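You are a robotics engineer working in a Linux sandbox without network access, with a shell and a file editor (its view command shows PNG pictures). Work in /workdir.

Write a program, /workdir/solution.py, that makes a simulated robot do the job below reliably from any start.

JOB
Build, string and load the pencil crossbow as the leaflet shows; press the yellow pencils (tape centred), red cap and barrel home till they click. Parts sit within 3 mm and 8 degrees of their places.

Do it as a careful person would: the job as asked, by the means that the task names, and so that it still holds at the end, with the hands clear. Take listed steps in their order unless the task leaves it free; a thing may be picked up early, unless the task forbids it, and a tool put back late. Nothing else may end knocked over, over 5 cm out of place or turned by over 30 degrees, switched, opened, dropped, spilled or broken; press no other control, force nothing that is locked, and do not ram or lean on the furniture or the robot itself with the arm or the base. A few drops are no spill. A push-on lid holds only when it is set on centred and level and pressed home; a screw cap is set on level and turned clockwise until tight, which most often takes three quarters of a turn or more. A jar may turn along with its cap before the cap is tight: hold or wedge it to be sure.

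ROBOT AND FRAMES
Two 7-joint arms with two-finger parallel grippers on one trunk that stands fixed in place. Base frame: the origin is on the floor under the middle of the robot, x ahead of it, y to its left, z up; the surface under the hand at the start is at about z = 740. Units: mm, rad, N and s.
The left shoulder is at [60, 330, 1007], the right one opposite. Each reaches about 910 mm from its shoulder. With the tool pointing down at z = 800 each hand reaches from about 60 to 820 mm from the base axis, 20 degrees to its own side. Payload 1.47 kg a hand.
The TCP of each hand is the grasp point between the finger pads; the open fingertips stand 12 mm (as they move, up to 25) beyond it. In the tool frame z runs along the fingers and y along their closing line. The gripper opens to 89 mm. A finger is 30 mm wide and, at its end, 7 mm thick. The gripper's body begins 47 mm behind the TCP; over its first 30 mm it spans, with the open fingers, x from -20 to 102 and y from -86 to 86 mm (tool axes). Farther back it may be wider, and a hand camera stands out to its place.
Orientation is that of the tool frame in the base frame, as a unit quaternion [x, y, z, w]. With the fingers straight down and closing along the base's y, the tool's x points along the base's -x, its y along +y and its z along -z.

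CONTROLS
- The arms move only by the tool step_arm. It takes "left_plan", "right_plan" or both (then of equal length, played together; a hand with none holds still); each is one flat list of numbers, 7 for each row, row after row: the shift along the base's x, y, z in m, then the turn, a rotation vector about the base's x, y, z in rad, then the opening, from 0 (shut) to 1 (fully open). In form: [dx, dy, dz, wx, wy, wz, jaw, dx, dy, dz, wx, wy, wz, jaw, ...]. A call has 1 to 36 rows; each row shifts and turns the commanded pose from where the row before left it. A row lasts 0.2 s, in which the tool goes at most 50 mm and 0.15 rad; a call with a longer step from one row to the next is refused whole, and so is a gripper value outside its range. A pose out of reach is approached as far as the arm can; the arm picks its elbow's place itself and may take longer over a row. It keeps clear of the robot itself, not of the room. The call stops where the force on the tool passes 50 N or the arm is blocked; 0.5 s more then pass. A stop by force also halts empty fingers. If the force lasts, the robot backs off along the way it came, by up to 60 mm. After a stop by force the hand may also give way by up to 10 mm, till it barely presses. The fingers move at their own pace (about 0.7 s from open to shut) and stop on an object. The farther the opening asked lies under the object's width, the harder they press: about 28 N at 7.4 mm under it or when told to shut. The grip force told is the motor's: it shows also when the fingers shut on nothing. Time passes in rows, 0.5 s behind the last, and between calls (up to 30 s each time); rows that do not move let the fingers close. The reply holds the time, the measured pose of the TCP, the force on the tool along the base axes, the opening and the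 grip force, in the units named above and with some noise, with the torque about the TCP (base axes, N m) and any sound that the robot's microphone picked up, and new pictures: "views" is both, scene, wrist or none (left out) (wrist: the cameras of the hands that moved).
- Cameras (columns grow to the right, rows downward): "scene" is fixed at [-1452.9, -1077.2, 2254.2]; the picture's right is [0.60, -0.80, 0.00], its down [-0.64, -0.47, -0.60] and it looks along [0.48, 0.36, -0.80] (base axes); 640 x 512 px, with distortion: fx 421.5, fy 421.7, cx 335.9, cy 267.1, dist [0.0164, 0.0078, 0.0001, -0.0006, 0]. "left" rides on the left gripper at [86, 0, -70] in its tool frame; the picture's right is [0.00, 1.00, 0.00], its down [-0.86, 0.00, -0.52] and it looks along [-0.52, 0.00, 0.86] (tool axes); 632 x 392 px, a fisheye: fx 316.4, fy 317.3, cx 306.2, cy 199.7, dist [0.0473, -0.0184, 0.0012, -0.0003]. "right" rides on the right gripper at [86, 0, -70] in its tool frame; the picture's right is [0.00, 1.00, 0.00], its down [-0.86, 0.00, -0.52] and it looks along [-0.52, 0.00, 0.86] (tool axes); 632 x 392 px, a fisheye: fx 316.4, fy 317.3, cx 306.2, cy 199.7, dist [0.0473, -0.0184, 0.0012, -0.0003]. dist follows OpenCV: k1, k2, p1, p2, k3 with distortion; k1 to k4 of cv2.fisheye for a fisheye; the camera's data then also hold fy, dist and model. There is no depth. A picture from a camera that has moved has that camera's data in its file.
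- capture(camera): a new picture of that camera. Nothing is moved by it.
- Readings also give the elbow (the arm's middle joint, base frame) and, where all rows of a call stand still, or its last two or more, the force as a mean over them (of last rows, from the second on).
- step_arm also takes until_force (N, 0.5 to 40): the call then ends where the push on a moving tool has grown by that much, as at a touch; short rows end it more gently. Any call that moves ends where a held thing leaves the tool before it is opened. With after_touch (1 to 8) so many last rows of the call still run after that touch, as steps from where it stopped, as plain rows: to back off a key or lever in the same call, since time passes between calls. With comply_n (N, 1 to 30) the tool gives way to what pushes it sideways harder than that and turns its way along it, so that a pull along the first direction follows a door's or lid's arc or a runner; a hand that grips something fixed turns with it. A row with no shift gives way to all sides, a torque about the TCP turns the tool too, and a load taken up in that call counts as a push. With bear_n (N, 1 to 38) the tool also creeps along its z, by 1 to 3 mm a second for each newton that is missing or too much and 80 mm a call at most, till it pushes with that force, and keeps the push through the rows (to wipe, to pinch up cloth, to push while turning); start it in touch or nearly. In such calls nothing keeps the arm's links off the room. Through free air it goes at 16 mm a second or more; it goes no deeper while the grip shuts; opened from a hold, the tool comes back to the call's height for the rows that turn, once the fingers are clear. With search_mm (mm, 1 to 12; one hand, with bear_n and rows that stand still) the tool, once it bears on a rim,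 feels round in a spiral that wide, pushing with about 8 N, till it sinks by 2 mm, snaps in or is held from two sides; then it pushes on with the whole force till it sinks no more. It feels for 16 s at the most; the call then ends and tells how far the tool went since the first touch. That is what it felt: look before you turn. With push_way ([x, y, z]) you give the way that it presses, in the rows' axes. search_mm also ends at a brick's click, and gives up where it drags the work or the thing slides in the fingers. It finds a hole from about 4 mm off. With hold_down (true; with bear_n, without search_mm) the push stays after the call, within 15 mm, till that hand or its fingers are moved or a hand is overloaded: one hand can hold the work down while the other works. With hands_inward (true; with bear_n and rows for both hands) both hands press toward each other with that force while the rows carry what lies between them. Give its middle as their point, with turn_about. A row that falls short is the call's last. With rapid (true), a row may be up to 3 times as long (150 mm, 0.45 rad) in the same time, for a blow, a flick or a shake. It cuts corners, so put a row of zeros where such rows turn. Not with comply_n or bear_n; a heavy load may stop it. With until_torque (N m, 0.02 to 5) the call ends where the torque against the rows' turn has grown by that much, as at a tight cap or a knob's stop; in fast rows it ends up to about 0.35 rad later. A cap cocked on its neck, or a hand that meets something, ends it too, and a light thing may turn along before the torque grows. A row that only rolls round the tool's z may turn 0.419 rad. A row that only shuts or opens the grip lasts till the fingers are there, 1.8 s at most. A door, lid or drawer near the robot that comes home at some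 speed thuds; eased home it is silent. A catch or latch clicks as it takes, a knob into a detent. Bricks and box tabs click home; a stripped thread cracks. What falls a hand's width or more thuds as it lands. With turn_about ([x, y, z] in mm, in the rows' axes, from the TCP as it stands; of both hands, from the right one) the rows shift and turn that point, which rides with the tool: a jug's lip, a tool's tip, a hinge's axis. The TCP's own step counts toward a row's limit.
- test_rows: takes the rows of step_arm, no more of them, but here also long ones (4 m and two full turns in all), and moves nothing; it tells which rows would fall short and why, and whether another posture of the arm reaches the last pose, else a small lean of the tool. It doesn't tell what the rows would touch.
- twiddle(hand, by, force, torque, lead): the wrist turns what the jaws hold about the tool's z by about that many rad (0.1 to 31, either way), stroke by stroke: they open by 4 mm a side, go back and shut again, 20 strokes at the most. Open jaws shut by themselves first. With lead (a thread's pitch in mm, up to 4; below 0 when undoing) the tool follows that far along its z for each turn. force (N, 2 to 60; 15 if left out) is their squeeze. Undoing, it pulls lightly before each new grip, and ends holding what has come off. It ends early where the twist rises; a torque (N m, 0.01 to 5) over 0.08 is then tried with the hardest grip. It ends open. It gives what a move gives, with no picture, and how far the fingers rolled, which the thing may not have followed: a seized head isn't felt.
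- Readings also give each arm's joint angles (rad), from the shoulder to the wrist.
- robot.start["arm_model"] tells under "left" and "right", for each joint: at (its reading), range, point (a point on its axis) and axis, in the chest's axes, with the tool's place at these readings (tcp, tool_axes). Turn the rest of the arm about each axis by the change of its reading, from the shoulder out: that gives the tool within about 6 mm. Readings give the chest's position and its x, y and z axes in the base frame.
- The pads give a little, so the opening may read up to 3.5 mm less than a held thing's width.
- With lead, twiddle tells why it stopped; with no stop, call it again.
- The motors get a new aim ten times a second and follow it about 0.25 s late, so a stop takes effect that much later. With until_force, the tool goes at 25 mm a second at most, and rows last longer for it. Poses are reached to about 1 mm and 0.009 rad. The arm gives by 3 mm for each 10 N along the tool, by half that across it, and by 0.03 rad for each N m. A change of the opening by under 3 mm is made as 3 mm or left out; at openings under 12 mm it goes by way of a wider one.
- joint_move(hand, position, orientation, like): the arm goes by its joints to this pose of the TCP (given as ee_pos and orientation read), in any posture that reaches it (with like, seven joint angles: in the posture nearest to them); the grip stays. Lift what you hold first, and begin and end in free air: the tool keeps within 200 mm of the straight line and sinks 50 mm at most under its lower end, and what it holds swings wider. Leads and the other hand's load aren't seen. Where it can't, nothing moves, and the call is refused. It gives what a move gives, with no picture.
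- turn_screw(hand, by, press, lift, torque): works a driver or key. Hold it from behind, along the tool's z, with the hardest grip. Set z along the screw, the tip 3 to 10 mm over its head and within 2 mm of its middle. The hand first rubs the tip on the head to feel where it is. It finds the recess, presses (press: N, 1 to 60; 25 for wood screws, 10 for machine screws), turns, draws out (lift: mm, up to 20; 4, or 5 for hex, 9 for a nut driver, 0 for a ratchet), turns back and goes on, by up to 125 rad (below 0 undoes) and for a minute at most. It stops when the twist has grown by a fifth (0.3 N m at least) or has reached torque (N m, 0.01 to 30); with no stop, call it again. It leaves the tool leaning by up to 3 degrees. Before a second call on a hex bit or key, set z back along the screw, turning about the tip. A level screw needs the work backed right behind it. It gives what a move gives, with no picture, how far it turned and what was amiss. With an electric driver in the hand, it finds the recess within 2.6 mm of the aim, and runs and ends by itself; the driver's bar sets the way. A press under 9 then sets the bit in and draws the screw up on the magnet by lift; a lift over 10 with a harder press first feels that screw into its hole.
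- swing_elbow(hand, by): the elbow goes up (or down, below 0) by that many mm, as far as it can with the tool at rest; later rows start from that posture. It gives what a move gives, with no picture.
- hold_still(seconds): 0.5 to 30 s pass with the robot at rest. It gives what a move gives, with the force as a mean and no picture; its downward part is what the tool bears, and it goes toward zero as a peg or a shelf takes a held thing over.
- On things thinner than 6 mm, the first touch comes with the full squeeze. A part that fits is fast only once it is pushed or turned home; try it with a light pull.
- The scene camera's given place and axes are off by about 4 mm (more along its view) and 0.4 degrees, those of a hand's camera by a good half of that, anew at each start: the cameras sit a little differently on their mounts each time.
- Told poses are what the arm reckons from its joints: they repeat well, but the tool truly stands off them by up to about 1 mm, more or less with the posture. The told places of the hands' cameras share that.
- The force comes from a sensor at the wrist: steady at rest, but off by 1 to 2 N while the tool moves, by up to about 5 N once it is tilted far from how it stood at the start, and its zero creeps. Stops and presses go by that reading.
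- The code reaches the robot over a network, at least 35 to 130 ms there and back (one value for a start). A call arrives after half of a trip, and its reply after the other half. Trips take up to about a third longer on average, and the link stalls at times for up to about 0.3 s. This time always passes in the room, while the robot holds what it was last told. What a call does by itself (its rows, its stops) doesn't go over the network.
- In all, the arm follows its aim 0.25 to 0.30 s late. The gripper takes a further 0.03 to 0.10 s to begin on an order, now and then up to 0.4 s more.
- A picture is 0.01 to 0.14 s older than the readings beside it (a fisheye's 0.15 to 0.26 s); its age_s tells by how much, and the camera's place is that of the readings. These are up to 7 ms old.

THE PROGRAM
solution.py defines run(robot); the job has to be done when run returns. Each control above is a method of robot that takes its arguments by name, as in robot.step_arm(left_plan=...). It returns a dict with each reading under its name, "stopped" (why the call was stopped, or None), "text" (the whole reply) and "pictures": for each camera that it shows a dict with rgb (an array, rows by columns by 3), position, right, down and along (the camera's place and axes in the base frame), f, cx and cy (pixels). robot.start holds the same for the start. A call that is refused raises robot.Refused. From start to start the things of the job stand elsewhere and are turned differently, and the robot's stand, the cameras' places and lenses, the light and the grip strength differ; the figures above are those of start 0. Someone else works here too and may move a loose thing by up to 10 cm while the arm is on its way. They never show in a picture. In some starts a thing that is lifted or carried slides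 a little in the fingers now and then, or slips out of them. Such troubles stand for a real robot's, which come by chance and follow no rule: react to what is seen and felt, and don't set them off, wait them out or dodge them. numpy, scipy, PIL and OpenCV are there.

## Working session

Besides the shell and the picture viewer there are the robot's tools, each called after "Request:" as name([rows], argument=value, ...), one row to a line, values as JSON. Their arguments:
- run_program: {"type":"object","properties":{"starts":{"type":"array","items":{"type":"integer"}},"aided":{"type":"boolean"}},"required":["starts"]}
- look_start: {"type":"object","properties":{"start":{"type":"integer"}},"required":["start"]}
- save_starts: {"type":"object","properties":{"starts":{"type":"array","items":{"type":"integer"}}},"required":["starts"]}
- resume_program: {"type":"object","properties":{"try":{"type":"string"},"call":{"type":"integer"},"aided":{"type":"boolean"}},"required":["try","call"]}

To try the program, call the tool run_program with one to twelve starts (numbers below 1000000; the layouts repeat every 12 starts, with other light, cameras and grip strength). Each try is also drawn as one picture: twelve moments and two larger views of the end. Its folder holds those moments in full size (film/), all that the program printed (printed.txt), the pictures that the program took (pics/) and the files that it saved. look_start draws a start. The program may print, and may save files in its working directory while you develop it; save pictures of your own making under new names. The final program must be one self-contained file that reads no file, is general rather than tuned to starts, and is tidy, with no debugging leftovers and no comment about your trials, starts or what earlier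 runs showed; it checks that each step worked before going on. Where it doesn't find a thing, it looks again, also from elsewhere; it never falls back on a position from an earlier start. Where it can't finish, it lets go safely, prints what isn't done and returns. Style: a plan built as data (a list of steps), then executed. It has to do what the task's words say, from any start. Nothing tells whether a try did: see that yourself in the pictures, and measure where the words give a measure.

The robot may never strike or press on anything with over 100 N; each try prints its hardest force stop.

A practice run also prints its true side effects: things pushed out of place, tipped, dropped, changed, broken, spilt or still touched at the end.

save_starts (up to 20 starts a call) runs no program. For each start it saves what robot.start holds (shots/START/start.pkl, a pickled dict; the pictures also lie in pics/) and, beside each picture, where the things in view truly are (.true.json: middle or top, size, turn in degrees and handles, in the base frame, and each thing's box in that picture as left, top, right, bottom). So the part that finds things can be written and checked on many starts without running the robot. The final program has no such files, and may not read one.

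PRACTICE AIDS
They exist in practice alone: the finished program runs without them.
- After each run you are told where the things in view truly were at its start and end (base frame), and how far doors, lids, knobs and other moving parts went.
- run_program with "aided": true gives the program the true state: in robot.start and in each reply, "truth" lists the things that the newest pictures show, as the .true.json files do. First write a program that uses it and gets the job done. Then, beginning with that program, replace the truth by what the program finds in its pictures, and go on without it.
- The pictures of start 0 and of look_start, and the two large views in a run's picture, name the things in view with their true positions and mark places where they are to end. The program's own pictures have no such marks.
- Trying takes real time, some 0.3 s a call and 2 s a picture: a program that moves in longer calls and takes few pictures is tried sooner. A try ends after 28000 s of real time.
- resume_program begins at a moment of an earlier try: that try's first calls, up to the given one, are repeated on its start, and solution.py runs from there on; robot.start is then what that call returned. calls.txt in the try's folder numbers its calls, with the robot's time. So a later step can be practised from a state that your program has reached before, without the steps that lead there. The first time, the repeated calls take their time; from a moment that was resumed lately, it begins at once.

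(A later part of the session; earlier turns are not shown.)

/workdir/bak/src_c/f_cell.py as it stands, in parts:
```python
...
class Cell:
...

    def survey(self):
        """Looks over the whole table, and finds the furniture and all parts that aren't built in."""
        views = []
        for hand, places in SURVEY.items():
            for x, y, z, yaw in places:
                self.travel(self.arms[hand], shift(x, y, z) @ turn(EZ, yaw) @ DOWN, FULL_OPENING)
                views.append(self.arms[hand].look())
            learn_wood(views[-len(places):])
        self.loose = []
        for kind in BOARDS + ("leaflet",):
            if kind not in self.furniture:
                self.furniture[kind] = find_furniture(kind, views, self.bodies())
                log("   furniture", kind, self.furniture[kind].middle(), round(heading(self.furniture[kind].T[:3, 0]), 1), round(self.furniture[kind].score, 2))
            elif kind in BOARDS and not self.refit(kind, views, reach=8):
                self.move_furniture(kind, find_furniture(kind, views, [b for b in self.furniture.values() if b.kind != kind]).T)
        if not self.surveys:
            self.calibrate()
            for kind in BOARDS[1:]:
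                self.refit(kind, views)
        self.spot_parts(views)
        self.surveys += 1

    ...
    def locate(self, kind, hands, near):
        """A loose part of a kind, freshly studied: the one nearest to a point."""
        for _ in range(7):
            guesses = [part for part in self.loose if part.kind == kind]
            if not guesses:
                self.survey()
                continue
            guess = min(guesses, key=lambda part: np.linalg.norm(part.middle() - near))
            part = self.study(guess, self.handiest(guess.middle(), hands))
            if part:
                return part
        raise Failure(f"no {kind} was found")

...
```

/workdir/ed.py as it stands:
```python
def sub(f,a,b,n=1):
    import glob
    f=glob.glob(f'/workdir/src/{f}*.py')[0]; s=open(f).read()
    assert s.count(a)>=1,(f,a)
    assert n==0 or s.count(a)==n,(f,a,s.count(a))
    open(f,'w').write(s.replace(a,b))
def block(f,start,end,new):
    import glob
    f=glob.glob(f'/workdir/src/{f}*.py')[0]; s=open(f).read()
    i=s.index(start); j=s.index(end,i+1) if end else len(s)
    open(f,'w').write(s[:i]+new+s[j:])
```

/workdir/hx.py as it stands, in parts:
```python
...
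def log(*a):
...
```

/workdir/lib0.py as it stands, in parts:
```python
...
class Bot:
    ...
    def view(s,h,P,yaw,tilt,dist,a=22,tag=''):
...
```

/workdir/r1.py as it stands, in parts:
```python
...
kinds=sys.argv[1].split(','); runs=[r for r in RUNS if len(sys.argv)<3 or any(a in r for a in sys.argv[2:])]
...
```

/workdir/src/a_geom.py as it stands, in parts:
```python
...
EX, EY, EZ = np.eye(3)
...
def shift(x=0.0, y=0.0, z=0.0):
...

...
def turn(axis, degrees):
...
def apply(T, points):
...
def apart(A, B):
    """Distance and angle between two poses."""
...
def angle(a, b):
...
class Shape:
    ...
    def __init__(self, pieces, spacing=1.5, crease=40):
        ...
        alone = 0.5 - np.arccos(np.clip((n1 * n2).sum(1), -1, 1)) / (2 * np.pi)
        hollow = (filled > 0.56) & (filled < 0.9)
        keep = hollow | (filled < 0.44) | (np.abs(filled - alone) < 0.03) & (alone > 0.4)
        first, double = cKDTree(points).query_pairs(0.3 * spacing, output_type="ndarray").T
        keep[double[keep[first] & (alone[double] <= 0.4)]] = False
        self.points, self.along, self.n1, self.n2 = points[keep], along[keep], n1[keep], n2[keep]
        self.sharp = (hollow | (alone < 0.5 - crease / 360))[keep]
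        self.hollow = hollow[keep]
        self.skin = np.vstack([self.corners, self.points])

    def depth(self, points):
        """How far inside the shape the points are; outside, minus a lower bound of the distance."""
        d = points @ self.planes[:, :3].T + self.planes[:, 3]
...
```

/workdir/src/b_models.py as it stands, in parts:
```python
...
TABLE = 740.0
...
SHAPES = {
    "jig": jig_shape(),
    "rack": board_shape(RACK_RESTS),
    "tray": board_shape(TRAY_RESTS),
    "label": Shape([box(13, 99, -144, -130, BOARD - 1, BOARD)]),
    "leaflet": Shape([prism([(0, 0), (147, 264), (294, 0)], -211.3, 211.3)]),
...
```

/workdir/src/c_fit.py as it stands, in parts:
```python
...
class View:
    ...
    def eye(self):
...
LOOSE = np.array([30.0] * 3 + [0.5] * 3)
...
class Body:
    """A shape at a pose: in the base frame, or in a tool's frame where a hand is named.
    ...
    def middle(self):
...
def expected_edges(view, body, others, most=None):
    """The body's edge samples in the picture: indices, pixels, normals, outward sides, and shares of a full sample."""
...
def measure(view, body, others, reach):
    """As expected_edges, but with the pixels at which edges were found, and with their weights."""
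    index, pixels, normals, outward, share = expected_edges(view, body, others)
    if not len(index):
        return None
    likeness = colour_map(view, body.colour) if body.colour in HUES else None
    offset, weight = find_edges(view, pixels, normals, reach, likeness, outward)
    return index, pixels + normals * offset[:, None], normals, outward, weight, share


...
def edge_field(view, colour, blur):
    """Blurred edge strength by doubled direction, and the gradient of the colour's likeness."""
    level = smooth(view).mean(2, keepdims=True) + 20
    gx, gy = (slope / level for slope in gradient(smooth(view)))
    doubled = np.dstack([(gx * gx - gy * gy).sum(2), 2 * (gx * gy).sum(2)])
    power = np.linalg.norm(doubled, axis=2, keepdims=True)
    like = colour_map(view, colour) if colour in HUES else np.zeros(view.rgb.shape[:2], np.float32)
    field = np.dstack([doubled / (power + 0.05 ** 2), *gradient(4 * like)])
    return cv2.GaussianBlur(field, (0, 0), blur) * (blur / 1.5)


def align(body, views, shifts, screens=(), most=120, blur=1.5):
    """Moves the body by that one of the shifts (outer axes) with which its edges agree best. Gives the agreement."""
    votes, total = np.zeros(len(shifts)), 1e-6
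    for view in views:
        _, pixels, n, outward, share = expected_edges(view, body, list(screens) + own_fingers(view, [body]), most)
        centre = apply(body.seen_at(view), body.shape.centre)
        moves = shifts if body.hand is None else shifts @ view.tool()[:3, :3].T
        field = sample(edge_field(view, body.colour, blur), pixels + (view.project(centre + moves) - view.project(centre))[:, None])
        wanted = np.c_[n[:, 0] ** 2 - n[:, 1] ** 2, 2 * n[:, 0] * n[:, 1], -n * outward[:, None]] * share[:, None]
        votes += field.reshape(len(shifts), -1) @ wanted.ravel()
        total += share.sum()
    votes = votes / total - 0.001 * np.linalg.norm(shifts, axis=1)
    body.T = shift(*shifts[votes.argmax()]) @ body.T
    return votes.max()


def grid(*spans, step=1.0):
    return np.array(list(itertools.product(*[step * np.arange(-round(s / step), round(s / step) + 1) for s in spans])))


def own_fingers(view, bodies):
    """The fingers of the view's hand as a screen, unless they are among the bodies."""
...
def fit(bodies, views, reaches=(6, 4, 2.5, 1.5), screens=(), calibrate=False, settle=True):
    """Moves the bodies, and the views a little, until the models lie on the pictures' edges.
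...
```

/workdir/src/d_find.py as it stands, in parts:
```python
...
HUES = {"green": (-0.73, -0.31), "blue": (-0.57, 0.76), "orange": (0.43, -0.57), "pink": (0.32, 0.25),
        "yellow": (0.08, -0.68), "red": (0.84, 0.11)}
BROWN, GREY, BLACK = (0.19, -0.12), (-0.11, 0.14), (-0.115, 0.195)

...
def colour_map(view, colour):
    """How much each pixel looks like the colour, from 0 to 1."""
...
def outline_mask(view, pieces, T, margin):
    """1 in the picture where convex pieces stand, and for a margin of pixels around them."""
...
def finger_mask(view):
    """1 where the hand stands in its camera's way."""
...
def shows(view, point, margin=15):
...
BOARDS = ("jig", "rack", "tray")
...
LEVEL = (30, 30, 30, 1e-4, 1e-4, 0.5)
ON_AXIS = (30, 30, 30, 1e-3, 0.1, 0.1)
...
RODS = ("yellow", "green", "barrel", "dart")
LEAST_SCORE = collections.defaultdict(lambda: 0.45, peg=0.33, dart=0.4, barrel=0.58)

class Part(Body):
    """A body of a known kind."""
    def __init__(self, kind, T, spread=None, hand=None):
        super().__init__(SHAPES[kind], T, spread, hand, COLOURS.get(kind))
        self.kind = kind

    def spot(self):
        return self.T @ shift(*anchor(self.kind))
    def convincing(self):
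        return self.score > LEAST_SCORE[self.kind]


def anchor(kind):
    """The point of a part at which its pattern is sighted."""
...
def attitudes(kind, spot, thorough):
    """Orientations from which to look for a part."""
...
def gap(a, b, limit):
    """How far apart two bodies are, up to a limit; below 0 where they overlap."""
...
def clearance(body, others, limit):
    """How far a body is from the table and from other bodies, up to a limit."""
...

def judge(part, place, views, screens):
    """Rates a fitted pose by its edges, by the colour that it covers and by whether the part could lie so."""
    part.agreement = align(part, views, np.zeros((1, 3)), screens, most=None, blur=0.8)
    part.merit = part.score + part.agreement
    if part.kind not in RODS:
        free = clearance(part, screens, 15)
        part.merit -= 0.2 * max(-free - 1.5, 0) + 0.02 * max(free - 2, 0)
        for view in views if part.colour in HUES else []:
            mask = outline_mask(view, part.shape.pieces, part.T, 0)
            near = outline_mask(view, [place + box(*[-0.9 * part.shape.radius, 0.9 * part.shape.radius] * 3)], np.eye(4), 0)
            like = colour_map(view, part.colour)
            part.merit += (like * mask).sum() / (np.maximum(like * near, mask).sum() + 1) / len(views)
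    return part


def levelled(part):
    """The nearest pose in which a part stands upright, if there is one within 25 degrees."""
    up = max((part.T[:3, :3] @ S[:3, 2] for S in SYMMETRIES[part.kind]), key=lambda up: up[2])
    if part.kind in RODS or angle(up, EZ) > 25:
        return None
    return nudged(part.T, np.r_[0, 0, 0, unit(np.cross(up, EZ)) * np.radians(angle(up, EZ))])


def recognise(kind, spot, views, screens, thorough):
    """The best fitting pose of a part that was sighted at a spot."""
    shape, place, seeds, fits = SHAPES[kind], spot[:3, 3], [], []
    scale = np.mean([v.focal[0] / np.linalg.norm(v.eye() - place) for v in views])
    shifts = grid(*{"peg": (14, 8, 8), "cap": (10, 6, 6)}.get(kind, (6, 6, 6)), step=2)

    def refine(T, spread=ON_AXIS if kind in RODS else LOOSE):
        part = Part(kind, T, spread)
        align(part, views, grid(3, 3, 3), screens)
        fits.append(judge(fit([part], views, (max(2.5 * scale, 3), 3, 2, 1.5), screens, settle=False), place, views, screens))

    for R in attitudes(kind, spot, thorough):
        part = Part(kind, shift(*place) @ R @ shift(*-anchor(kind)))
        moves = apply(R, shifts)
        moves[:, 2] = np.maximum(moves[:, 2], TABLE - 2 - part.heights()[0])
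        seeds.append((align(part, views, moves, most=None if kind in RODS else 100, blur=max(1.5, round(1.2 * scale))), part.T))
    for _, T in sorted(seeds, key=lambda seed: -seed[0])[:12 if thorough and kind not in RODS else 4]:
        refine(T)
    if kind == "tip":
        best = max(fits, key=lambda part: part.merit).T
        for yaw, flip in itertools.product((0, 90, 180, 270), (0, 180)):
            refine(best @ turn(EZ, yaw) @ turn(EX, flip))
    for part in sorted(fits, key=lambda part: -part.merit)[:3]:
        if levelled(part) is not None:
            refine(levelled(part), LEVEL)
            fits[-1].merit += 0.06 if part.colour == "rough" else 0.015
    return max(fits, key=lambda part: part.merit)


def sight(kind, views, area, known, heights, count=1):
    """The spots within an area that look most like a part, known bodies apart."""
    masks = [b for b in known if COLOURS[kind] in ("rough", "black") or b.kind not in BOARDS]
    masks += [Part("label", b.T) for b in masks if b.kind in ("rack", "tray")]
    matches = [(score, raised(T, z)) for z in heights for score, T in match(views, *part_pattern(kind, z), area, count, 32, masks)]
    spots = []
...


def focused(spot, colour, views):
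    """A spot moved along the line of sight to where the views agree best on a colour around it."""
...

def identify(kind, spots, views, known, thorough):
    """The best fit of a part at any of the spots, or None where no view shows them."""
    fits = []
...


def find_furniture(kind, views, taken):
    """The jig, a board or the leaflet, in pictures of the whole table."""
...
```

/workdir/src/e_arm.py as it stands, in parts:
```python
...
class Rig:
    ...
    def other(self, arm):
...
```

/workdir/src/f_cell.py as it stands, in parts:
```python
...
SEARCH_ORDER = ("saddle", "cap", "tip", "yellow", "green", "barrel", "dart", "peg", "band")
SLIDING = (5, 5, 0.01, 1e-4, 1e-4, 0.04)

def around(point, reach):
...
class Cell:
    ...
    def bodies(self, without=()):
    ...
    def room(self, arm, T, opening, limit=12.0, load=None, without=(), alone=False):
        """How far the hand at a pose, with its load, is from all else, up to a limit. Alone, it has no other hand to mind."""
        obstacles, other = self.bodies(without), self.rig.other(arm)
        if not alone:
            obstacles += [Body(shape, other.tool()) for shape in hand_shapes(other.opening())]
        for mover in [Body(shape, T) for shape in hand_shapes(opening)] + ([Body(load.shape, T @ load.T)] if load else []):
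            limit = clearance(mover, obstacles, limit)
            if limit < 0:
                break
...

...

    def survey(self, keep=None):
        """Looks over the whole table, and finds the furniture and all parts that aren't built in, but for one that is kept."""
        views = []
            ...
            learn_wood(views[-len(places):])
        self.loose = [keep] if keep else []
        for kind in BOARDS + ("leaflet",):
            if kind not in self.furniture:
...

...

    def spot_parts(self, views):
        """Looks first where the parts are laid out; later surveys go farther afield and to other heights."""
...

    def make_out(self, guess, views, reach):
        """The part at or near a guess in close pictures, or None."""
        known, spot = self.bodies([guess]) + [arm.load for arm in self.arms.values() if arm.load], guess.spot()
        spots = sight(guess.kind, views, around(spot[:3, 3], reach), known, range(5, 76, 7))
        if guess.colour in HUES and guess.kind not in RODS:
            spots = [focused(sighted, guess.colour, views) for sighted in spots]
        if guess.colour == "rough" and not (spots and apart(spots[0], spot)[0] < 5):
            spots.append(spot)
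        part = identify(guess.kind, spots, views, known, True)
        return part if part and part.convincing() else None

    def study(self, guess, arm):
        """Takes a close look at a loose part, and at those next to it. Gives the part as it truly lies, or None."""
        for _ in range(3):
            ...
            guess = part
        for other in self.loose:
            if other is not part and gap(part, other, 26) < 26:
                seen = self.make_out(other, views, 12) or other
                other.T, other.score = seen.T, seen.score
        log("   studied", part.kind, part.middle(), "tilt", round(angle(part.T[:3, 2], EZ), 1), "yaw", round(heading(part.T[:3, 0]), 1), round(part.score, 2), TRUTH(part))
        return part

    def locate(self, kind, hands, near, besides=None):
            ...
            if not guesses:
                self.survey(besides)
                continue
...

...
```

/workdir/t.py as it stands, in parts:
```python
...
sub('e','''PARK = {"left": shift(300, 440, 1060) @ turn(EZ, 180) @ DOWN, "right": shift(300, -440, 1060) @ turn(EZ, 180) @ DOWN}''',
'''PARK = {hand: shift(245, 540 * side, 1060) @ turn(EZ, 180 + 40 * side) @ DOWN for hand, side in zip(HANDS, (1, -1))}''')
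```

View /workdir/v/a.png

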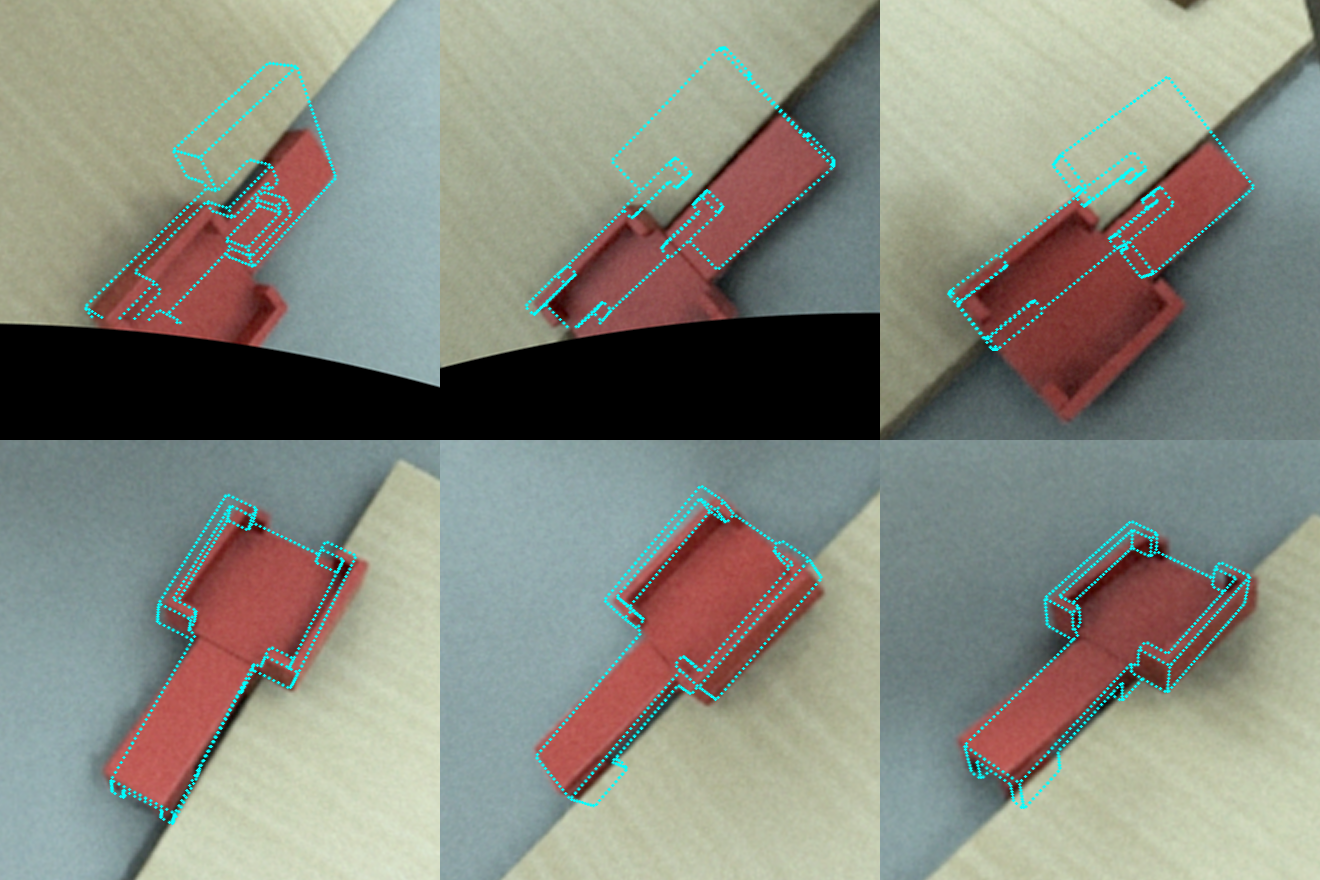

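```bash
cd /workdir && export OMP_NUM_THREADS=1; python - <<'E'
from ed import *
# shapes
sub('a','''        self.skin = np.vstack([self.corners, self.points])
''','''        self.skin = np.vstack([self.corners, self.points])
        # The few edges across a long, thin shape are all that tells its place along itself.
        self.emphasis = 1 + 4 * (np.abs(self.along[:, 0]) < 0.5) * (self.half[0] > 6 * self.half[1])
''')
# fitting
sub('c',"if body.colour in HUES else None","if body.colour in SOLID else None")
sub('c',"like = colour_map(view, colour) if colour in HUES else","like = colour_map(view, colour) if colour in SOLID else")
sub('c','''        _, pixels, n, outward, share = expected_edges(view, body, list(screens) + own_fingers(view, [body]), most)
''','''        index, pixels, n, outward, share = expected_edges(view, body, list(screens) + own_fingers(view, [body]), most)
        share = share * body.shape.emphasis[index]
''')
sub('c','''def grid(*spans''','''def agreement(body, views, screens=(), blur=0.8):
    return align(body, views, np.zeros((1, 3)), screens, None, blur)


def sweep(body, views, reach, screens=(), step=1.0):
    """Moves the body along its own x to where its edges agree best."""
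    def vote(offset):
        return agreement(Body(body.shape, body.T @ shift(offset), None, body.hand, body.colour), views, screens, 1.5) - 0.001 * abs(offset)

    body.T = body.T @ shift(max(grid(reach, step=step)[:, 0], key=vote))
    return body


def grid(*spans''')
# finding
sub('d','''BROWN, GREY, BLACK =''','''SOLID = (*HUES, "black")
BROWN, GREY, BLACK =''')
block('d','def judge(','def levelled','''def colour_cover(part, view):
    """How well a part's outline and the patch of its colour cover each other, from 0 to 1."""
    mask, like = outline_mask(view, part.shape.pieces, part.T, 0), colour_map(view, part.colour)
    margin = (4 if part.kind in RODS else 12) * view.focal[0] / np.linalg.norm(view.eye() - part.middle())
    seen = outline_mask(view, part.shape.pieces, part.T, min(int(margin), 40)) * (1 - finger_mask(view))
    return (like * mask * seen).sum() / ((np.maximum(like, mask) * seen).sum() + 1)


def judge(part, views, screens):
    """Rates a fitted pose by its edges, by the colour that it covers and by whether the part could lie so."""
    free = clearance(part, screens, 15)
    cover = np.mean([colour_cover(part, view) for view in views]) if part.colour in SOLID else 0.5
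    part.agreement = agreement(part, views, screens)
    part.merit = part.score + part.agreement + cover - 0.2 * max(-free - 1.5 - (part.kind in RODS), 0) - 0.02 * max(free - 2, 0)
    part.plausible = cover > 0.25 and free < 12
    return part


''')
block('d','def recognise(','def sight(','''def recognise(kind, spot, views, screens, thorough, hunch=None):
    """The best fitting pose of a part that was sighted at a spot. A hunch is one more pose to start from."""
    place, seeds, fits = spot[:3, 3], [], []
    scale = np.mean([v.focal[0] / np.linalg.norm(v.eye() - place) for v in views])
    shifts = grid(*{"peg": (14, 8, 8), "cap": (10, 6, 6)}.get(kind, (6, 6, 6)), step=2)

    def refine(T, spread=ON_AXIS if kind in RODS else LOOSE):
        part = Part(kind, T, spread)
        align(part, views, grid(3, 3, 3), screens)
        fits.append(judge(fit([part], views, (max(2.5 * scale, 3), 3, 2, 1.5), screens, settle=False), views, screens))

    def best():
        return max(fits, key=lambda part: part.merit)

    for R in attitudes(kind, spot, thorough):
        part = Part(kind, shift(*place) @ R @ shift(*-anchor(kind)))
        moves = apply(R, shifts)
        moves[:, 2] = np.maximum(moves[:, 2], TABLE - 2 - part.heights()[0])
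        seeds.append((align(part, views, moves, most=None if kind in RODS else 100, blur=max(1.5, round(1.2 * scale))), part.T))
    seeds = [T for _, T in sorted(seeds, key=lambda seed: -seed[0])]
    for T in seeds[:12 if thorough and kind not in RODS else 4] + [hunch] * (hunch is not None):
        refine(T)
    if kind == "tip":
        for T in [best().T @ turn(EZ, yaw) @ turn(EX, flip) for yaw in (0, 90, 180, 270) for flip in (0, 180)]:
            refine(T)
    if thorough and kind in RODS:
        refine(sweep(Part(kind, best().T), views, 18, screens).T)
    for degrees in (9, 5) if thorough else ():
        if best().score < LEAST_SCORE[kind] + 0.2:
            about, back = best().spot(), shift(*-anchor(kind))
            for axis, sign in itertools.product(np.eye(3)[kind in RODS:], (1, -1)):
                refine(about @ turn(axis, sign * degrees / (3 if kind in RODS else 1)) @ back)
    for part in sorted(fits, key=lambda part: -part.merit)[:3]:
        if levelled(part) is not None:
            refine(levelled(part), LEVEL)
            fits[-1].merit += 0.06 if part.colour == "rough" else 0.015
    return best()


''')
sub('d','''        self.kind = kind

''','''        self.kind, self.plausible = kind, True

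''')
sub('d',"return self.score > LEAST_SCORE[self.kind]","return self.plausible and self.score > LEAST_SCORE[self.kind]")
sub('d',"dart=0.4, barrel=0.58)","dart=0.4, barrel=0.5)")
block('d','def identify(','def find_furniture','''def identify(kind, spots, views, known, thorough, hunch=None):
    """The best fit of a part at any of the spots, or None where no view shows them."""
    fits = []
    for spot in spots:
        near = sorted((v for v in views if shows(v, spot[:3, 3])), key=lambda v: np.linalg.norm(v.eye() - spot[:3, 3]))[:3]
        if near:
            fits.append(recognise(kind, spot, near, known, thorough, hunch))
            if thorough and kind not in RODS and apart(fits[-1].spot(), spot)[0] > 5:
                fits.append(recognise(kind, fits[-1].spot(), near, known, thorough))
            log("      fit", kind, fits[-1].middle(), "tilt", round(angle(fits[-1].T[:3, 2], EZ)), np.array([fits[-1].score, fits[-1].agreement, fits[-1].merit]), fits[-1].plausible)
    return max(fits, key=lambda part: part.merit if thorough else part.agreement, default=None)


''')
block('f','    def make_out(','    def study(','''    def make_out(self, guess, views, reach):
        """The part at or near a guess in close pictures, or None."""
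        known, spot = self.bodies([guess]) + [arm.load for arm in self.arms.values() if arm.load], guess.spot()
        area = np.clip(around(spot[:3, 3], reach), *self.span(BOARDS, TABLE_TOP).reshape(2, 2).repeat(2, 0).T) + [-4, 4, -4, 4]
        spots = sight(guess.kind, views, area, known, range(5, 76, 7))
        if guess.colour in HUES and guess.kind not in RODS:
            spots = [focused(sighted, guess.colour, views) for sighted in spots]
        if not spots or guess.colour == "rough" and apart(spots[0], spot)[0] > 5:
            spots.append(spot)
        part = identify(guess.kind, spots, views, known, True, guess.T)
        return part if part and part.convincing() else None

''')
block('f','    def spot_parts(','    def make_out(','''    def span(self, boards, margins):
        """The least and most x, and then y, of some boards with margins around them."""
        corners = np.vstack([apply(self.furniture[board].T, SHAPES[board].corners) for board in boards])
        return np.c_[corners.min(0), corners.max(0)][:2].ravel() + margins

    def spot_parts(self, views):
        """Looks for the parts that are missing: at first where they are laid out, later all over the table."""
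        for kind in SEARCH_ORDER:
            area, heights = self.span(BOARDS, TABLE_TOP), (25, 17, 5, 33, 45, 57, 69)
            if not self.surveys:
                area, heights = (self.span(["rack"], 0), [25]) if kind in RODS else (self.span(BOARDS, LAID_OUT), [17])
            for _ in range(self.kinds.count(kind) - sum(part.kind == kind for part in self.bodies())):
                known = self.bodies() + [d for d in self.decoys if d.kind == kind][-3:]
                spots = sight(kind, views, area, known, heights, 5 if kind == "peg" else 3 if self.surveys else 1)
                part = identify(kind, spots, views, self.bodies(), False)
                self.loose += [part] if part else []

''')
sub('f','''SLIDING = (5''','''# Margins round the boards, along x and y: where the parts are laid out, and where the table ends
LAID_OUT, TABLE_TOP = (-15, 200, -130, 60), (-25, 260, -170, 120)
WALL = 305.0  # from the middle of the rack to the wall on its left, at the least
SLIDING = (5''')
sub('f','''    def survey(self, keep=None):
        """Looks over the whole table, and finds the furniture and all parts that aren't built in, but for one that is kept."""''','''    def survey(self):
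        """Looks over the whole table, and finds the furniture and the parts that are missing."""''')
sub('f',"        self.loose = [keep] if keep else []\n","")
sub('f',"self.survey(besides)","self.survey()")
sub('f','''        for other in self.loose:
            if other is not part and gap(part, other, 26) < 26:
                seen = self.make_out(other, views, 12) or other
                other.T, other.score = seen.T, seen.score
''','''        for other in [other for other in self.loose if other is not part and gap(part, other, 26) < 26]:
            seen = self.make_out(other, views, 12) or other
            other.T, other.score = seen.T, seen.score
            if gap(part, other, 0) < -3:
                self.loose.remove(other)
''')
sub('f','''            limit = clearance(mover, obstacles, limit)
''','''            limit = min(clearance(mover, obstacles, limit), wall - apply(mover.T, mover.shape.corners)[:, 1].max())
''')
sub('f','''        obstacles, other = self.bodies(without), self.rig.other(arm)
''','''        obstacles, other = self.bodies(without), self.rig.other(arm)
        wall = self.furniture["rack"].T[1, 3] + WALL if "rack" in self.furniture else np.inf
''')
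sub('e',"shift(245, 540 * side, 1060) @ turn(EZ, 180 + 40 * side)","shift(275, 490 * side, 1060) @ turn(EZ, 180 + 37 * side)")
E
(python r1.py yellow,green,saddle,cap > v/o1.txt 2>&1 &) ; python r1.py barrel,dart > v/o2.txt 2>&1; sleep 45; cat v/o2.txt; cut -c1-150 v/o1.txt
```

```text
110 786 barrel guess 3 off  score 0.90 merit 2.16 yaw 7.5 slope 0.3 err [0.11 0.08 0.22] tyaw 7.0 ttilt 14 0.9s 
110 827 barrel guess 45 off WIDE None 1.7s <<<<
110 866 barrel guess 100 off WIDE score 0.66 merit 1.78 yaw -176.2 slope 18.9 err [ 10.48  -8.54 -23.07] tyaw 86.0 ttilt 67 1.5s <<<<
110 872 barrel guess 100 off WIDE score 0.71 merit 1.80 yaw 4.3 slope -17.2 err [ 13.37  -8.37 -24.21] tyaw 86.0 ttilt 67 1.5s <<<<
110 878 barrel guess 25 off  score 0.80 merit 1.02 yaw 47.7 slope -0.6 err [ 24.59  11.99 -36.18] tyaw 86.0 ttilt 67 0.8s <<<<
110 919 barrel guess 100 off WIDE None 1.4s <<<<
110 925 barrel guess 209 off WIDE score 0.54 merit 1.22 yaw 6.7 slope 4.5 err [-15.     5.95  16.74] tyaw 86.0 ttilt 67 1.6s <<<<
110 933 barrel guess 99 off WIDE None 1.6s <<<<
110 977 barrel guess 219 off WIDE None 1.5s 
110 1018 barrel guess 123 off WIDE None 1.5s 
110 1056 barrel guess 429 off WIDE None 1.6s 
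111 720 barrel guess 4 off  score 0.87 merit 2.09 yaw 1.8 slope 0.3 err [ 0.18 -0.37 -0.13] tyaw 2.0 ttilt 14 0.9s 
111 757 barrel guess 1 off  score 0.81 merit 2.14 yaw 103.4 slope -0.3 err [-1.06 -0.12  0.41] tyaw -77.0 ttilt 18 1.1s 
111 797 barrel guess 120 off WIDE None 2.0s 
111 838 barrel guess 206 off WIDE None 1.6s 
111 967 barrel guess 275 off WIDE None 1.8s 
112 756 barrel guess 4 off  score 0.87 merit 2.11 yaw 2.6 slope 0.2 err [-0.38 -0.66  0.01] tyaw 3.0 ttilt 14 0.9s 
112 793 barrel guess 1 off  score 0.78 merit 2.12 yaw -95.8 slope 0.2 err [-0.09  0.25  0.63] tyaw -96.0 ttilt 10 1.0s 
112 830 barrel guess 570 off WIDE None 1.3s 
112 873 barrel guess 109 off WIDE score 0.80 merit 1.93 yaw 83.6 slope -0.4 err [0.45 0.55 0.55] tyaw -96.0 ttilt 10 2.0s 
112 999 barrel guess 516 off WIDE None 1.7s 
112 1041 barrel guess 6 off  score 0.83 merit 2.18 yaw 84.2 slope -0.3 err [-0.02  0.42  0.51] tyaw -96.0 ttilt 10 1.0s 
112 1078 barrel guess 595 off WIDE None 1.7s 
112 1084 barrel guess 706 off WIDE None 1.7s 
112 1127 barrel guess 112 off WIDE score 0.98 merit 2.29 yaw 86.5 slope 1.4 err [-4.84  0.84  3.12] tyaw -96.0 ttilt 10 1.5s <<<<
113 759 barrel guess 4 off  score 0.90 merit 2.35 yaw 11.4 slope 0.3 err [0.68 0.87 0.32] tyaw 11.0 ttilt 18 0.9s 
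113 796 barrel guess 1 off  score 0.76 merit 1.75 yaw 92.7 slope 1.4 err [-1.51  1.25 -3.63] tyaw -89.0 ttilt 19 0.9s <<<<
113 1075 dart guess 4 off  score 0.85 merit 1.49 yaw -169.0 slope -0.3 err [-0.79  0.35 -0.13] tyaw -169.0 ttilt 8 1.1s 
115 1377 barrel guess 3 off  score 0.86 merit 2.08 yaw 173.6 slope 0.0 err [ 0.32 -0.42 -0.14] tyaw -6.0 ttilt 14 0.9s 
116 772 barrel guess 3 off  score 0.89 merit 2.21 yaw 4.6 slope 0.3 err [ 0.33 -0.4   0.2 ] tyaw 5.0 ttilt 14 0.9s 
116 1060 dart guess 5 off  score 0.83 merit 1.48 yaw -174.8 slope -0.4 err [ 0.78 -0.19  0.18] tyaw -175.0 ttilt 8 1.0s 
116 1137 dart guess 36 off  score 0.41 merit 1.07 yaw -100.5 slope 8.5 err [-3.09 10.17  6.6 ] tyaw -98.0 ttilt 17 1.3s <<<<
116 1143 dart guess 2 off  score 0.81 merit 1.66 yaw -96.1 slope -1.8 err [-1.28 -0.21 -0.56] tyaw -98.0 ttilt 17 1.0s 
116 1167 dart guess 27 off  score 0.64 merit 1.42 yaw -97.6 slope -8.8 err [ 0.35 -1.49  4.37] tyaw -97.0 ttilt 17 1.3s <<<<
118 857 barrel guess 5 off  score 0.83 merit 1.95 yaw 12.2 slope 0.2 err [-0.61 -0.08  0.19] tyaw 12.0 ttilt 14 0.9s 
118 879 barrel guess 37 off WIDE score 0.94 merit 2.37 yaw 3.0 slope 0.3 err [-0.88  0.91  0.3 ] tyaw 3.0 ttilt 90 1.9s 
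118 920 barrel guess 4 off  score 0.68 merit 1.97 yaw 3.1 slope -0.5 err [-0.66 -0.23 -0.25] tyaw 3.0 ttilt 90 1.1s 
118 926 barrel guess 1 off  score 0.67 merit 1.92 yaw 3.0 slope -0.6 err [-0.69 -0.12 -0.28] tyaw 3.0 ttilt 90 1.2s 
118 967 barrel guess 5 off  score 0.74 merit 2.29 yaw 3.1 slope 0.9 err [-0.69  0.06  0.32] tyaw 3.0 ttilt 90 1.0s 
108 92 saddle guess 1 off  score 0.72 merit 2.24 yaw 29.1 slope 0.0 err [-0.79  0.93 -0.26] tyaw -61.0 ttilt 0 1.5s 
108 134 yellow guess 7 off  score 0.69 merit 1.83 yaw 1.8 slope 0.2 err [-0.56 -0.12 -0.81] tyaw -88.0 ttilt 0 1.0s 
108 190 yellow guess 9 off  score 0.66 merit 1.83 yaw 1.8 slope 0.0 err [-0.75 -0.07 -0.81] tyaw -88.0 ttilt 0 1.0s 
108 247 green guess 4 off  score 0.85 merit 2.18 yaw 1.8 slope 0.0 err [ 0.02 -0.38 -0.78] tyaw 2.0 ttilt 0 0.9s 
108 285 green guess 6 off  score 0.83 merit 2.09 yaw 1.8 slope 0.0 err [-0.46 -0.53 -1.05] tyaw 2.0 ttilt 0 0.9s 
108 329 cap guess 2 off  score 0.63 merit 2.05 yaw 111.2 slope 0.2 err [-0.42 -0.04  0.38] tyaw 111.0 ttilt 20 7.0s 
108 355 cap guess 47 off  score 0.70 merit 2.24 yaw 88.6 slope -0.3 err [0.25 1.04 0.42] tyaw 89.0 ttilt 172 6.5s 
108 399 cap guess 2 off  score 0.74 merit 2.24 yaw 88.7 slope -0.1 err [0.68 0.1  0.28] tyaw 89.0 ttilt 172 6.3s 
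108 443 cap guess 342 off WIDE None 9.7s 
108 487 cap guess 413 off WIDE score 0.48 merit 1.00 yaw 27.6 slope -19.2 err [ 125.67 -204.94    6.43] tyaw 89.0 ttilt 172 4.1s <<<<
108 531 cap guess 289 off WIDE None 9.1s 
108 575 cap guess 1 off  score 0.76 merit 2.26 yaw 88.8 slope -0.2 err [0.66 0.25 0.24] tyaw 89.0 ttilt 172 6.1s 
108 619 cap guess 350 off WIDE None 3.4s 
108 696 cap guess 411 off WIDE None 4.3s 
108 740 cap guess 306 off WIDE None 8.8s 
108 784 cap guess 2 off  score 0.73 merit 2.26 yaw 88.6 slope -0.3 err [0.69 1.02 0.3 ] tyaw 89.0 ttilt 172 5.9s 
108 828 cap guess 350 off WIDE None 9.8s 
109 93 saddle guess 1 off  score 0.73 merit 2.10 yaw 41.1 slope 0.0 err [-0.31  0.31  0.13] tyaw 41.0 ttilt 0 1.6s 
109 133 yellow guess 6 off  score 0.73 merit 1.82 yaw 15.6 slope 0.0 err [ 0.41  0.28 -0.51] tyaw -74.0 ttilt 0 1.0s 
109 170 yellow guess 1 off  score 0.71 merit 1.84 yaw -1.1 slope -0.1 err [-0.68  0.06 -0.14] tyaw -91.0 ttilt 0 1.1s 
109 216 yellow guess 8 off  score 0.72 merit 1.83 yaw 15.6 slope -0.0 err [ 1.   -0.01 -0.61] tyaw -74.0 ttilt 0 1.1s 
109 253 yellow guess 0 off  score 0.68 merit 1.71 yaw 178.8 slope -0.1 err [-0.35  0.4  -0.24] tyaw -91.0 ttilt 0 1.1s 
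109 281 yellow guess 9 off  score 0.61 merit 1.51 yaw 178.8 slope -0.2 err [-0.17  0.42 -0.37] tyaw -91.0 ttilt 0 1.4s 
109 322 yellow guess 12 off  score 0.63 merit 1.57 yaw 178.7 slope -0.1 err [-0.33  0.39 -0.4 ] tyaw -91.0 ttilt 0 1.5s 
110 92 saddle guess 1 off  score 0.72 merit 2.25 yaw 77.7 slope 0.0 err [-0.32  0.25  0.26] tyaw -12.0 ttilt 0 1.6s 
```

```bash
cd /workdir && export OMP_NUM_THREADS=1; (python r1.py tip 110 111 112 113 116 118 > v/o3.txt 2>&1 &) ; sleep 100; tail -n +24 v/o1.txt | grep -E "cap|saddle|<<<" | cut -c1-150;  python r1.py band,peg > v/o2.txt 2>&1; cut -c1-150 v/o2.txt v/o3.txt
```

```text
110 92 saddle guess 1 off  score 0.72 merit 2.25 yaw 77.7 slope 0.0 err [-0.32  0.25  0.26] tyaw -12.0 ttilt 0 1.6s 
110 327 cap guess 2 off  score 0.74 merit 2.24 yaw -28.1 slope 0.0 err [-0.69  0.92  0.4 ] tyaw -28.0 ttilt 0 7.2s 
110 349 cap guess 77 off WIDE score 0.61 merit 2.08 yaw -66.6 slope 0.0 err [0.51 1.   0.42] tyaw -67.0 ttilt 0 15.3s 
110 358 cap guess 1 off  score 0.73 merit 2.10 yaw -66.8 slope 0.0 err [0.53 1.08 0.66] tyaw -67.0 ttilt 0 3.5s 
111 92 saddle guess 1 off  score 0.71 merit 2.18 yaw 5.3 slope 0.0 err [ 0.06 -0.21  0.05] tyaw 95.0 ttilt 0 1.6s 
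111 325 cap guess 1 off  score 0.56 merit 1.95 yaw -90.4 slope -0.0 err [-0.41  0.69  0.52] tyaw -91.0 ttilt 0 4.3s 
112 92 saddle guess 1 off  score 0.66 merit 2.04 yaw 53.1 slope 22.0 err [-0.27  0.07 -0.18] tyaw -127.0 ttilt 27 1.9s 
112 323 cap guess 1 off  score 0.70 merit 2.10 yaw 124.5 slope -0.0 err [-0.42  0.13  1.37] tyaw 124.0 ttilt 0 6.6s 
113 93 saddle guess 1 off  score 0.56 merit 1.96 yaw 25.0 slope 0.0 err [-0.31  0.12  0.42] tyaw 25.0 ttilt 0 2.2s 
113 298 green guess 5 off  score 0.86 merit 2.09 yaw 10.3 slope 0.1 err [-1.59  0.37 -1.01] tyaw 10.0 ttilt 0 1.0s <<<<
113 342 cap guess 2 off  score 0.70 merit 2.02 yaw 40.5 slope 0.3 err [0.03 1.29 0.28] tyaw 40.0 ttilt 0 6.9s 
115 93 saddle guess 2 off  score 0.64 merit 1.90 yaw 26.7 slope 0.0 err [ 0.19 -0.9   0.26] tyaw -63.0 ttilt 0 4.1s 
115 326 cap guess 3 off  score 0.72 merit 2.12 yaw -153.3 slope -0.0 err [ 0.42 -0.08  0.46] tyaw -153.0 ttilt 0 6.7s 
116 92 saddle guess 2 off  score 0.68 merit 2.11 yaw 73.5 slope 25.7 err [0.45 0.32 0.78] tyaw -106.0 ttilt 27 1.7s 
116 332 cap guess 1 off  score 0.76 merit 2.20 yaw 164.3 slope -0.0 err [-0.81  0.36  0.62] tyaw 164.0 ttilt 0 6.1s 
117 164 saddle guess 1 off  score 0.64 merit 2.10 yaw 79.3 slope -0.0 err [-0.15 -0.3   0.68] tyaw 79.0 ttilt 0 2.0s 
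117 423 cap guess 3 off  score 0.69 merit 1.98 yaw -55.8 slope -10.6 err [ 0.19 -1.07  0.81] tyaw -56.0 ttilt 14 3.2s 
118 92 saddle guess 1 off  score 0.70 merit 2.09 yaw 23.1 slope 0.3 err [-1.05  0.53 -0.35] tyaw 113.0 ttilt 0 2.7s 
110 420 band guess 1 off  score 0.70 merit 1.60 yaw 92.4 slope -0.0 err [-0.73  0.13  1.2 ] tyaw -178.0 ttilt 0 2.9s 
110 506 band guess 1 off  score 0.69 merit 1.59 yaw 0.2 slope 0.0 err [-0.57  0.4   0.11] tyaw -90.0 ttilt 0 2.2s 
110 591 peg guess 1 off  score 0.66 merit 1.46 yaw -27.9 slope -1.1 err [-0.85 -0.81  0.68] tyaw -27.0 ttilt 116 10.1s 
110 624 peg guess 10 off  score 0.59 merit 1.40 yaw -26.8 slope -0.0 err [ 0.2   1.13 -0.2 ] tyaw -26.0 ttilt 0 13.6s 
111 389 band guess 1 off  score 0.68 merit 1.58 yaw 178.3 slope 0.0 err [-0.38 -0.46  0.07] tyaw -92.0 ttilt 0 1.7s 
111 472 band guess 1 off  score 0.67 merit 1.58 yaw 47.2 slope -0.0 err [0.37 0.39 0.6 ] tyaw 137.0 ttilt 0 1.7s 
111 555 peg guess 1 off  score 0.61 merit 1.46 yaw -48.0 slope -0.0 err [-0.46  0.36 -0.02] tyaw -49.0 ttilt 0 10.2s 
112 390 band guess 52 off  score 0.50 merit 1.28 yaw -13.8 slope 0.0 err [-3.38 52.06  1.24] tyaw 64.0 ttilt 0 2.2s <<<<
112 413 band guess 52 off WIDE score 0.70 merit 1.62 yaw 153.2 slope -0.0 err [0.12 0.25 1.18] tyaw 64.0 ttilt 0 6.5s 
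112 422 band guess 1 off  score 0.68 merit 1.59 yaw -26.0 slope 0.0 err [0.3  0.53 1.25] tyaw 64.0 ttilt 0 4.2s 
112 505 band guess 1 off  score 0.68 merit 1.59 yaw -179.4 slope 0.0 err [-0.29  0.53  0.21] tyaw -89.0 ttilt 0 4.2s 
112 587 peg guess 2 off  score 0.59 merit 1.34 yaw 0.8 slope -1.5 err [-1.06  0.01 -0.08] tyaw 1.0 ttilt 0 10.4s 
113 403 band guess 2 off  score 0.59 merit 1.48 yaw 175.0 slope 0.0 err [0.11 0.47 0.15] tyaw -94.0 ttilt 0 5.1s 
113 486 band guess 1 off  score 0.60 merit 1.46 yaw -100.9 slope 0.0 err [-1.32  1.42 -0.44] tyaw -11.0 ttilt 0 2.0s <<<<
113 569 peg guess 2 off  score 0.71 merit 1.55 yaw 179.5 slope -1.0 err [ 0.36  0.99 -0.05] tyaw -180.0 ttilt 116 11.1s 
113 606 peg guess 9 off  score 0.54 merit 1.35 yaw -118.7 slope -0.0 err [ 0.44  0.39 -0.17] tyaw -119.0 ttilt 0 16.0s 
113 1171 band guess 1 off  score 0.73 merit 1.53 yaw 178.9 slope 0.0 err [-1.06  0.48  0.14] tyaw 89.0 ttilt 0 5.8s 
113 1177 band guess 152 off  score 0.47 merit 1.24 yaw 1.0 slope -18.0 err [ 48.04 140.67 -25.43] tyaw 89.0 ttilt 0 5.0s <<<<
113 1186 band guess 39 off  score 0.46 merit 1.12 yaw 89.9 slope -21.4 err [-29.78  21.3   -1.56] tyaw 89.0 ttilt 0 6.6s <<<<
113 1218 band guess 128 off WIDE None 10.0s 
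113 1265 band guess 493 off  score 0.46 merit 1.04 yaw 0.0 slope 15.7 err [-179.05  447.91  -50.26] tyaw -89.0 ttilt 0 7.3s <<<<
113 1274 band guess 596 off WIDE score 0.50 merit 1.13 yaw 0.1 slope 19.7 err [-191.31  406.87  -41.71] tyaw -89.0 ttilt 0 13.1s <<<<
115 391 band guess 1 off  score 0.68 merit 1.61 yaw 177.0 slope 0.0 err [ 0.42 -0.02  0.53] tyaw -93.0 ttilt 180 4.8s 
115 475 band guess 1 off  score 0.74 merit 1.65 yaw -1.5 slope 0.0 err [ 0.47 -0.07  0.38] tyaw -92.0 ttilt 0 5.0s 
115 560 peg guess 2 off  score 0.60 merit 1.45 yaw -31.9 slope -0.0 err [-0.42 -0.45  0.16] tyaw -32.0 ttilt 0 4.6s 
116 394 band guess 2 off  score 0.78 merit 1.70 yaw 7.8 slope 0.0 err [-0.01 -0.13  0.95] tyaw -82.0 ttilt 0 4.5s 
116 476 band guess 2 off  score 0.73 merit 1.62 yaw 178.9 slope -0.0 err [-0.24 -0.28  0.13] tyaw -92.0 ttilt 0 2.0s 
116 563 peg guess 0 off  score 0.64 merit 1.46 yaw 157.1 slope -0.0 err [-0.22  0.52  0.77] tyaw 158.0 ttilt 0 8.3s 
116 1207 band guess 1 off  score 0.74 merit 1.55 yaw 171.8 slope 0.0 err [-0.13 -0.68  0.64] tyaw -98.0 ttilt 1 6.1s 
116 1235 band guess 58 off WIDE None 10.5s <<<<
118 492 band guess 2 off  score 0.68 merit 1.58 yaw 2.4 slope 0.0 err [-1.47 -0.27 -0.15] tyaw -88.0 ttilt 0 4.2s 
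118 575 band guess 2 off  score 0.72 merit 1.66 yaw 177.3 slope -0.0 err [-0.43  0.01  0.36] tyaw 87.0 ttilt 0 1.5s 
118 660 peg guess 1 off  score 0.52 merit 1.37 yaw 79.9 slope -0.0 err [-0.17 -0.16  0.04] tyaw 80.0 ttilt 0 9.8s 
118 701 peg guess 1 off  score 0.46 merit 1.27 yaw 120.5 slope -0.0 err [ 0.09  0.19 -0.04] tyaw 120.0 ttilt 0 12.0s 
110 714 tip guess 1 off  score 0.77 merit 2.16 yaw 30.7 slope 6.2 err [-0.94  0.91  0.44] tyaw 111.0 ttilt 124 11.3s 
110 723 tip guess 1 off  score 0.77 merit 2.28 yaw 37.0 slope -44.5 err [ 0.14  1.08 -0.15] tyaw 127.0 ttilt 135 10.5s 
110 766 tip guess 2 off  score 0.55 merit 1.85 yaw -179.3 slope 0.6 err [-1.2   0.16  0.12] tyaw 92.0 ttilt 0 6.3s 
110 775 tip guess 5 off  score 0.78 merit 2.46 yaw 37.2 slope -43.6 err [-0.66  0.28 -0.08] tyaw 127.0 ttilt 135 5.7s 
111 647 tip guess 0 off  score 0.73 merit 1.98 yaw 146.2 slope 0.0 err [ 0.12 -0.16 -0.04] tyaw 56.0 ttilt 0 5.6s 
111 656 tip guess 0 off  score 0.71 merit 2.17 yaw -71.4 slope -43.9 err [-0.25  0.32 -0.04] tyaw 18.0 ttilt 135 5.7s 
111 700 tip guess 0 off  score 0.72 merit 1.93 yaw 124.9 slope 0.0 err [-0.09  0.07 -0.34] tyaw 35.0 ttilt 0 5.8s 
111 709 tip guess 3 off  score 0.81 merit 2.43 yaw -77.7 slope -40.0 err [-0.42  0.42  0.5 ] tyaw 6.0 ttilt 139 5.6s 
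112 674 tip guess 1 off  score 0.74 merit 1.94 yaw 91.7 slope -0.1 err [-1.39 -0.08  0.77] tyaw -111.0 ttilt 90 11.1s 
112 688 tip guess 2 off  score 0.72 merit 2.00 yaw -149.5 slope 89.5 err [0.19 0.83 0.34] tyaw -65.0 ttilt 90 10.6s 
112 736 tip guess 2 off  score 0.69 merit 2.05 yaw 59.3 slope -0.0 err [-0.78  0.8   0.1 ] tyaw -31.0 ttilt 0 10.2s 
112 745 tip guess 4 off  score 0.71 merit 2.00 yaw -10.4 slope 82.5 err [ 0.36  0.98 -0.09] tyaw -70.0 ttilt 84 5.3s 
113 686 tip guess 2 off  score 0.70 merit 1.84 yaw -8.4 slope 7.3 err [ 0.22  1.43 -0.03] tyaw -10.0 ttilt 90 12.2s 
113 695 tip guess 1 off  score 0.77 merit 2.04 yaw -172.1 slope 0.0 err [-0.68  1.44  0.42] tyaw -23.0 ttilt 90 10.8s <<<<
113 739 tip guess 2 off  score 0.70 merit 2.05 yaw -167.9 slope -0.0 err [ 0.91  1.91 -0.68] tyaw 102.0 ttilt 0 5.6s <<<<
113 748 tip guess 1 off  score 0.58 merit 1.97 yaw -172.1 slope 0.7 err [ 0.71  1.42 -0.63] tyaw 49.0 ttilt 90 10.7s <<<<
113 854 tip guess 2 off  score 0.73 merit 1.98 yaw -168.0 slope 0.0 err [ 0.01  1.18 -0.37] tyaw 102.0 ttilt 0 10.0s 
113 863 tip guess 1 off  score 0.73 merit 2.17 yaw -172.3 slope -0.7 err [-0.08  0.63  0.45] tyaw 49.0 ttilt 90 5.1s 
113 950 tip guess 14 off  score 0.77 merit 2.09 yaw -140.0 slope -0.1 err [-0.83  1.35 -0.16] tyaw 130.0 ttilt 0 10.4s 
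113 984 tip guess 1 off  score 0.85 merit 2.23 yaw -103.8 slope -0.2 err [ 0.12 -0.33 -0.02] tyaw 166.0 ttilt 0 10.7s 
116 648 tip guess 14 off  score 0.64 merit 1.83 yaw 30.5 slope -48.2 err [-9.48 -5.82 -9.03] tyaw -149.0 ttilt 47 10.9s <<<<
116 657 tip guess 1 off  score 0.78 merit 1.73 yaw -122.7 slope 7.0 err [-0.23  0.43 -0.79] tyaw 147.0 ttilt 7 5.9s 
116 699 tip guess 15 off  score 0.77 merit 2.14 yaw -103.3 slope 0.0 err [-0.3   0.04 -0.02] tyaw 167.0 ttilt 0 10.9s 
116 708 tip guess 12 off  score 0.72 merit 2.10 yaw -54.3 slope 5.5 err [-0.74  0.26  0.31] tyaw -150.0 ttilt 42 10.8s 
116 752 tip guess 1 off  score 0.81 merit 2.11 yaw -51.9 slope 0.7 err [-0.45  0.3  -0.19] tyaw -142.0 ttilt 0 5.7s 
116 761 tip guess 3 off  score 0.82 merit 2.18 yaw -104.4 slope -5.7 err [-0.19  0.44 -0.56] tyaw 165.0 ttilt 6 11.4s 
116 835 tip guess 1 off  score 0.76 merit 2.14 yaw -51.9 slope -0.0 err [-0.5   0.44 -0.06] tyaw -142.0 ttilt 0 11.5s 
116 844 tip guess 0 off  score 0.79 merit 2.16 yaw -104.6 slope -5.8 err [ 0.29  0.37 -0.04] tyaw 165.0 ttilt 6 11.2s 
116 936 tip guess 14 off  score 0.77 merit 2.16 yaw -159.2 slope 0.0 err [-0.02 -0.04  0.06] tyaw 111.0 ttilt 0 12.0s 
116 970 tip guess 1 off  score 0.71 merit 2.04 yaw -114.5 slope -0.0 err [-0.46  0.18  0.08] tyaw 156.0 ttilt 0 12.1s 
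118 784 tip guess 1 off  score 0.64 merit 1.87 yaw -23.3 slope -0.0 err [-1.49  0.66 -0.39] tyaw -113.0 ttilt 0 12.9s <<<<
118 793 tip guess 1 off  score 0.79 merit 2.13 yaw -99.7 slope 0.0 err [-1.06  0.28  0.03] tyaw 171.0 ttilt 0 11.4s 
118 837 tip guess 1 off  score 0.74 merit 2.04 yaw -108.8 slope 0.0 err [-0.33  0.34 -0.52] tyaw 161.0 ttilt 0 9.8s 
118 846 tip guess 1 off  score 0.72 merit 2.09 yaw -23.3 slope 0.0 err [-0.41  0.53  0.12] tyaw -113.0 ttilt 0 9.5s 
```

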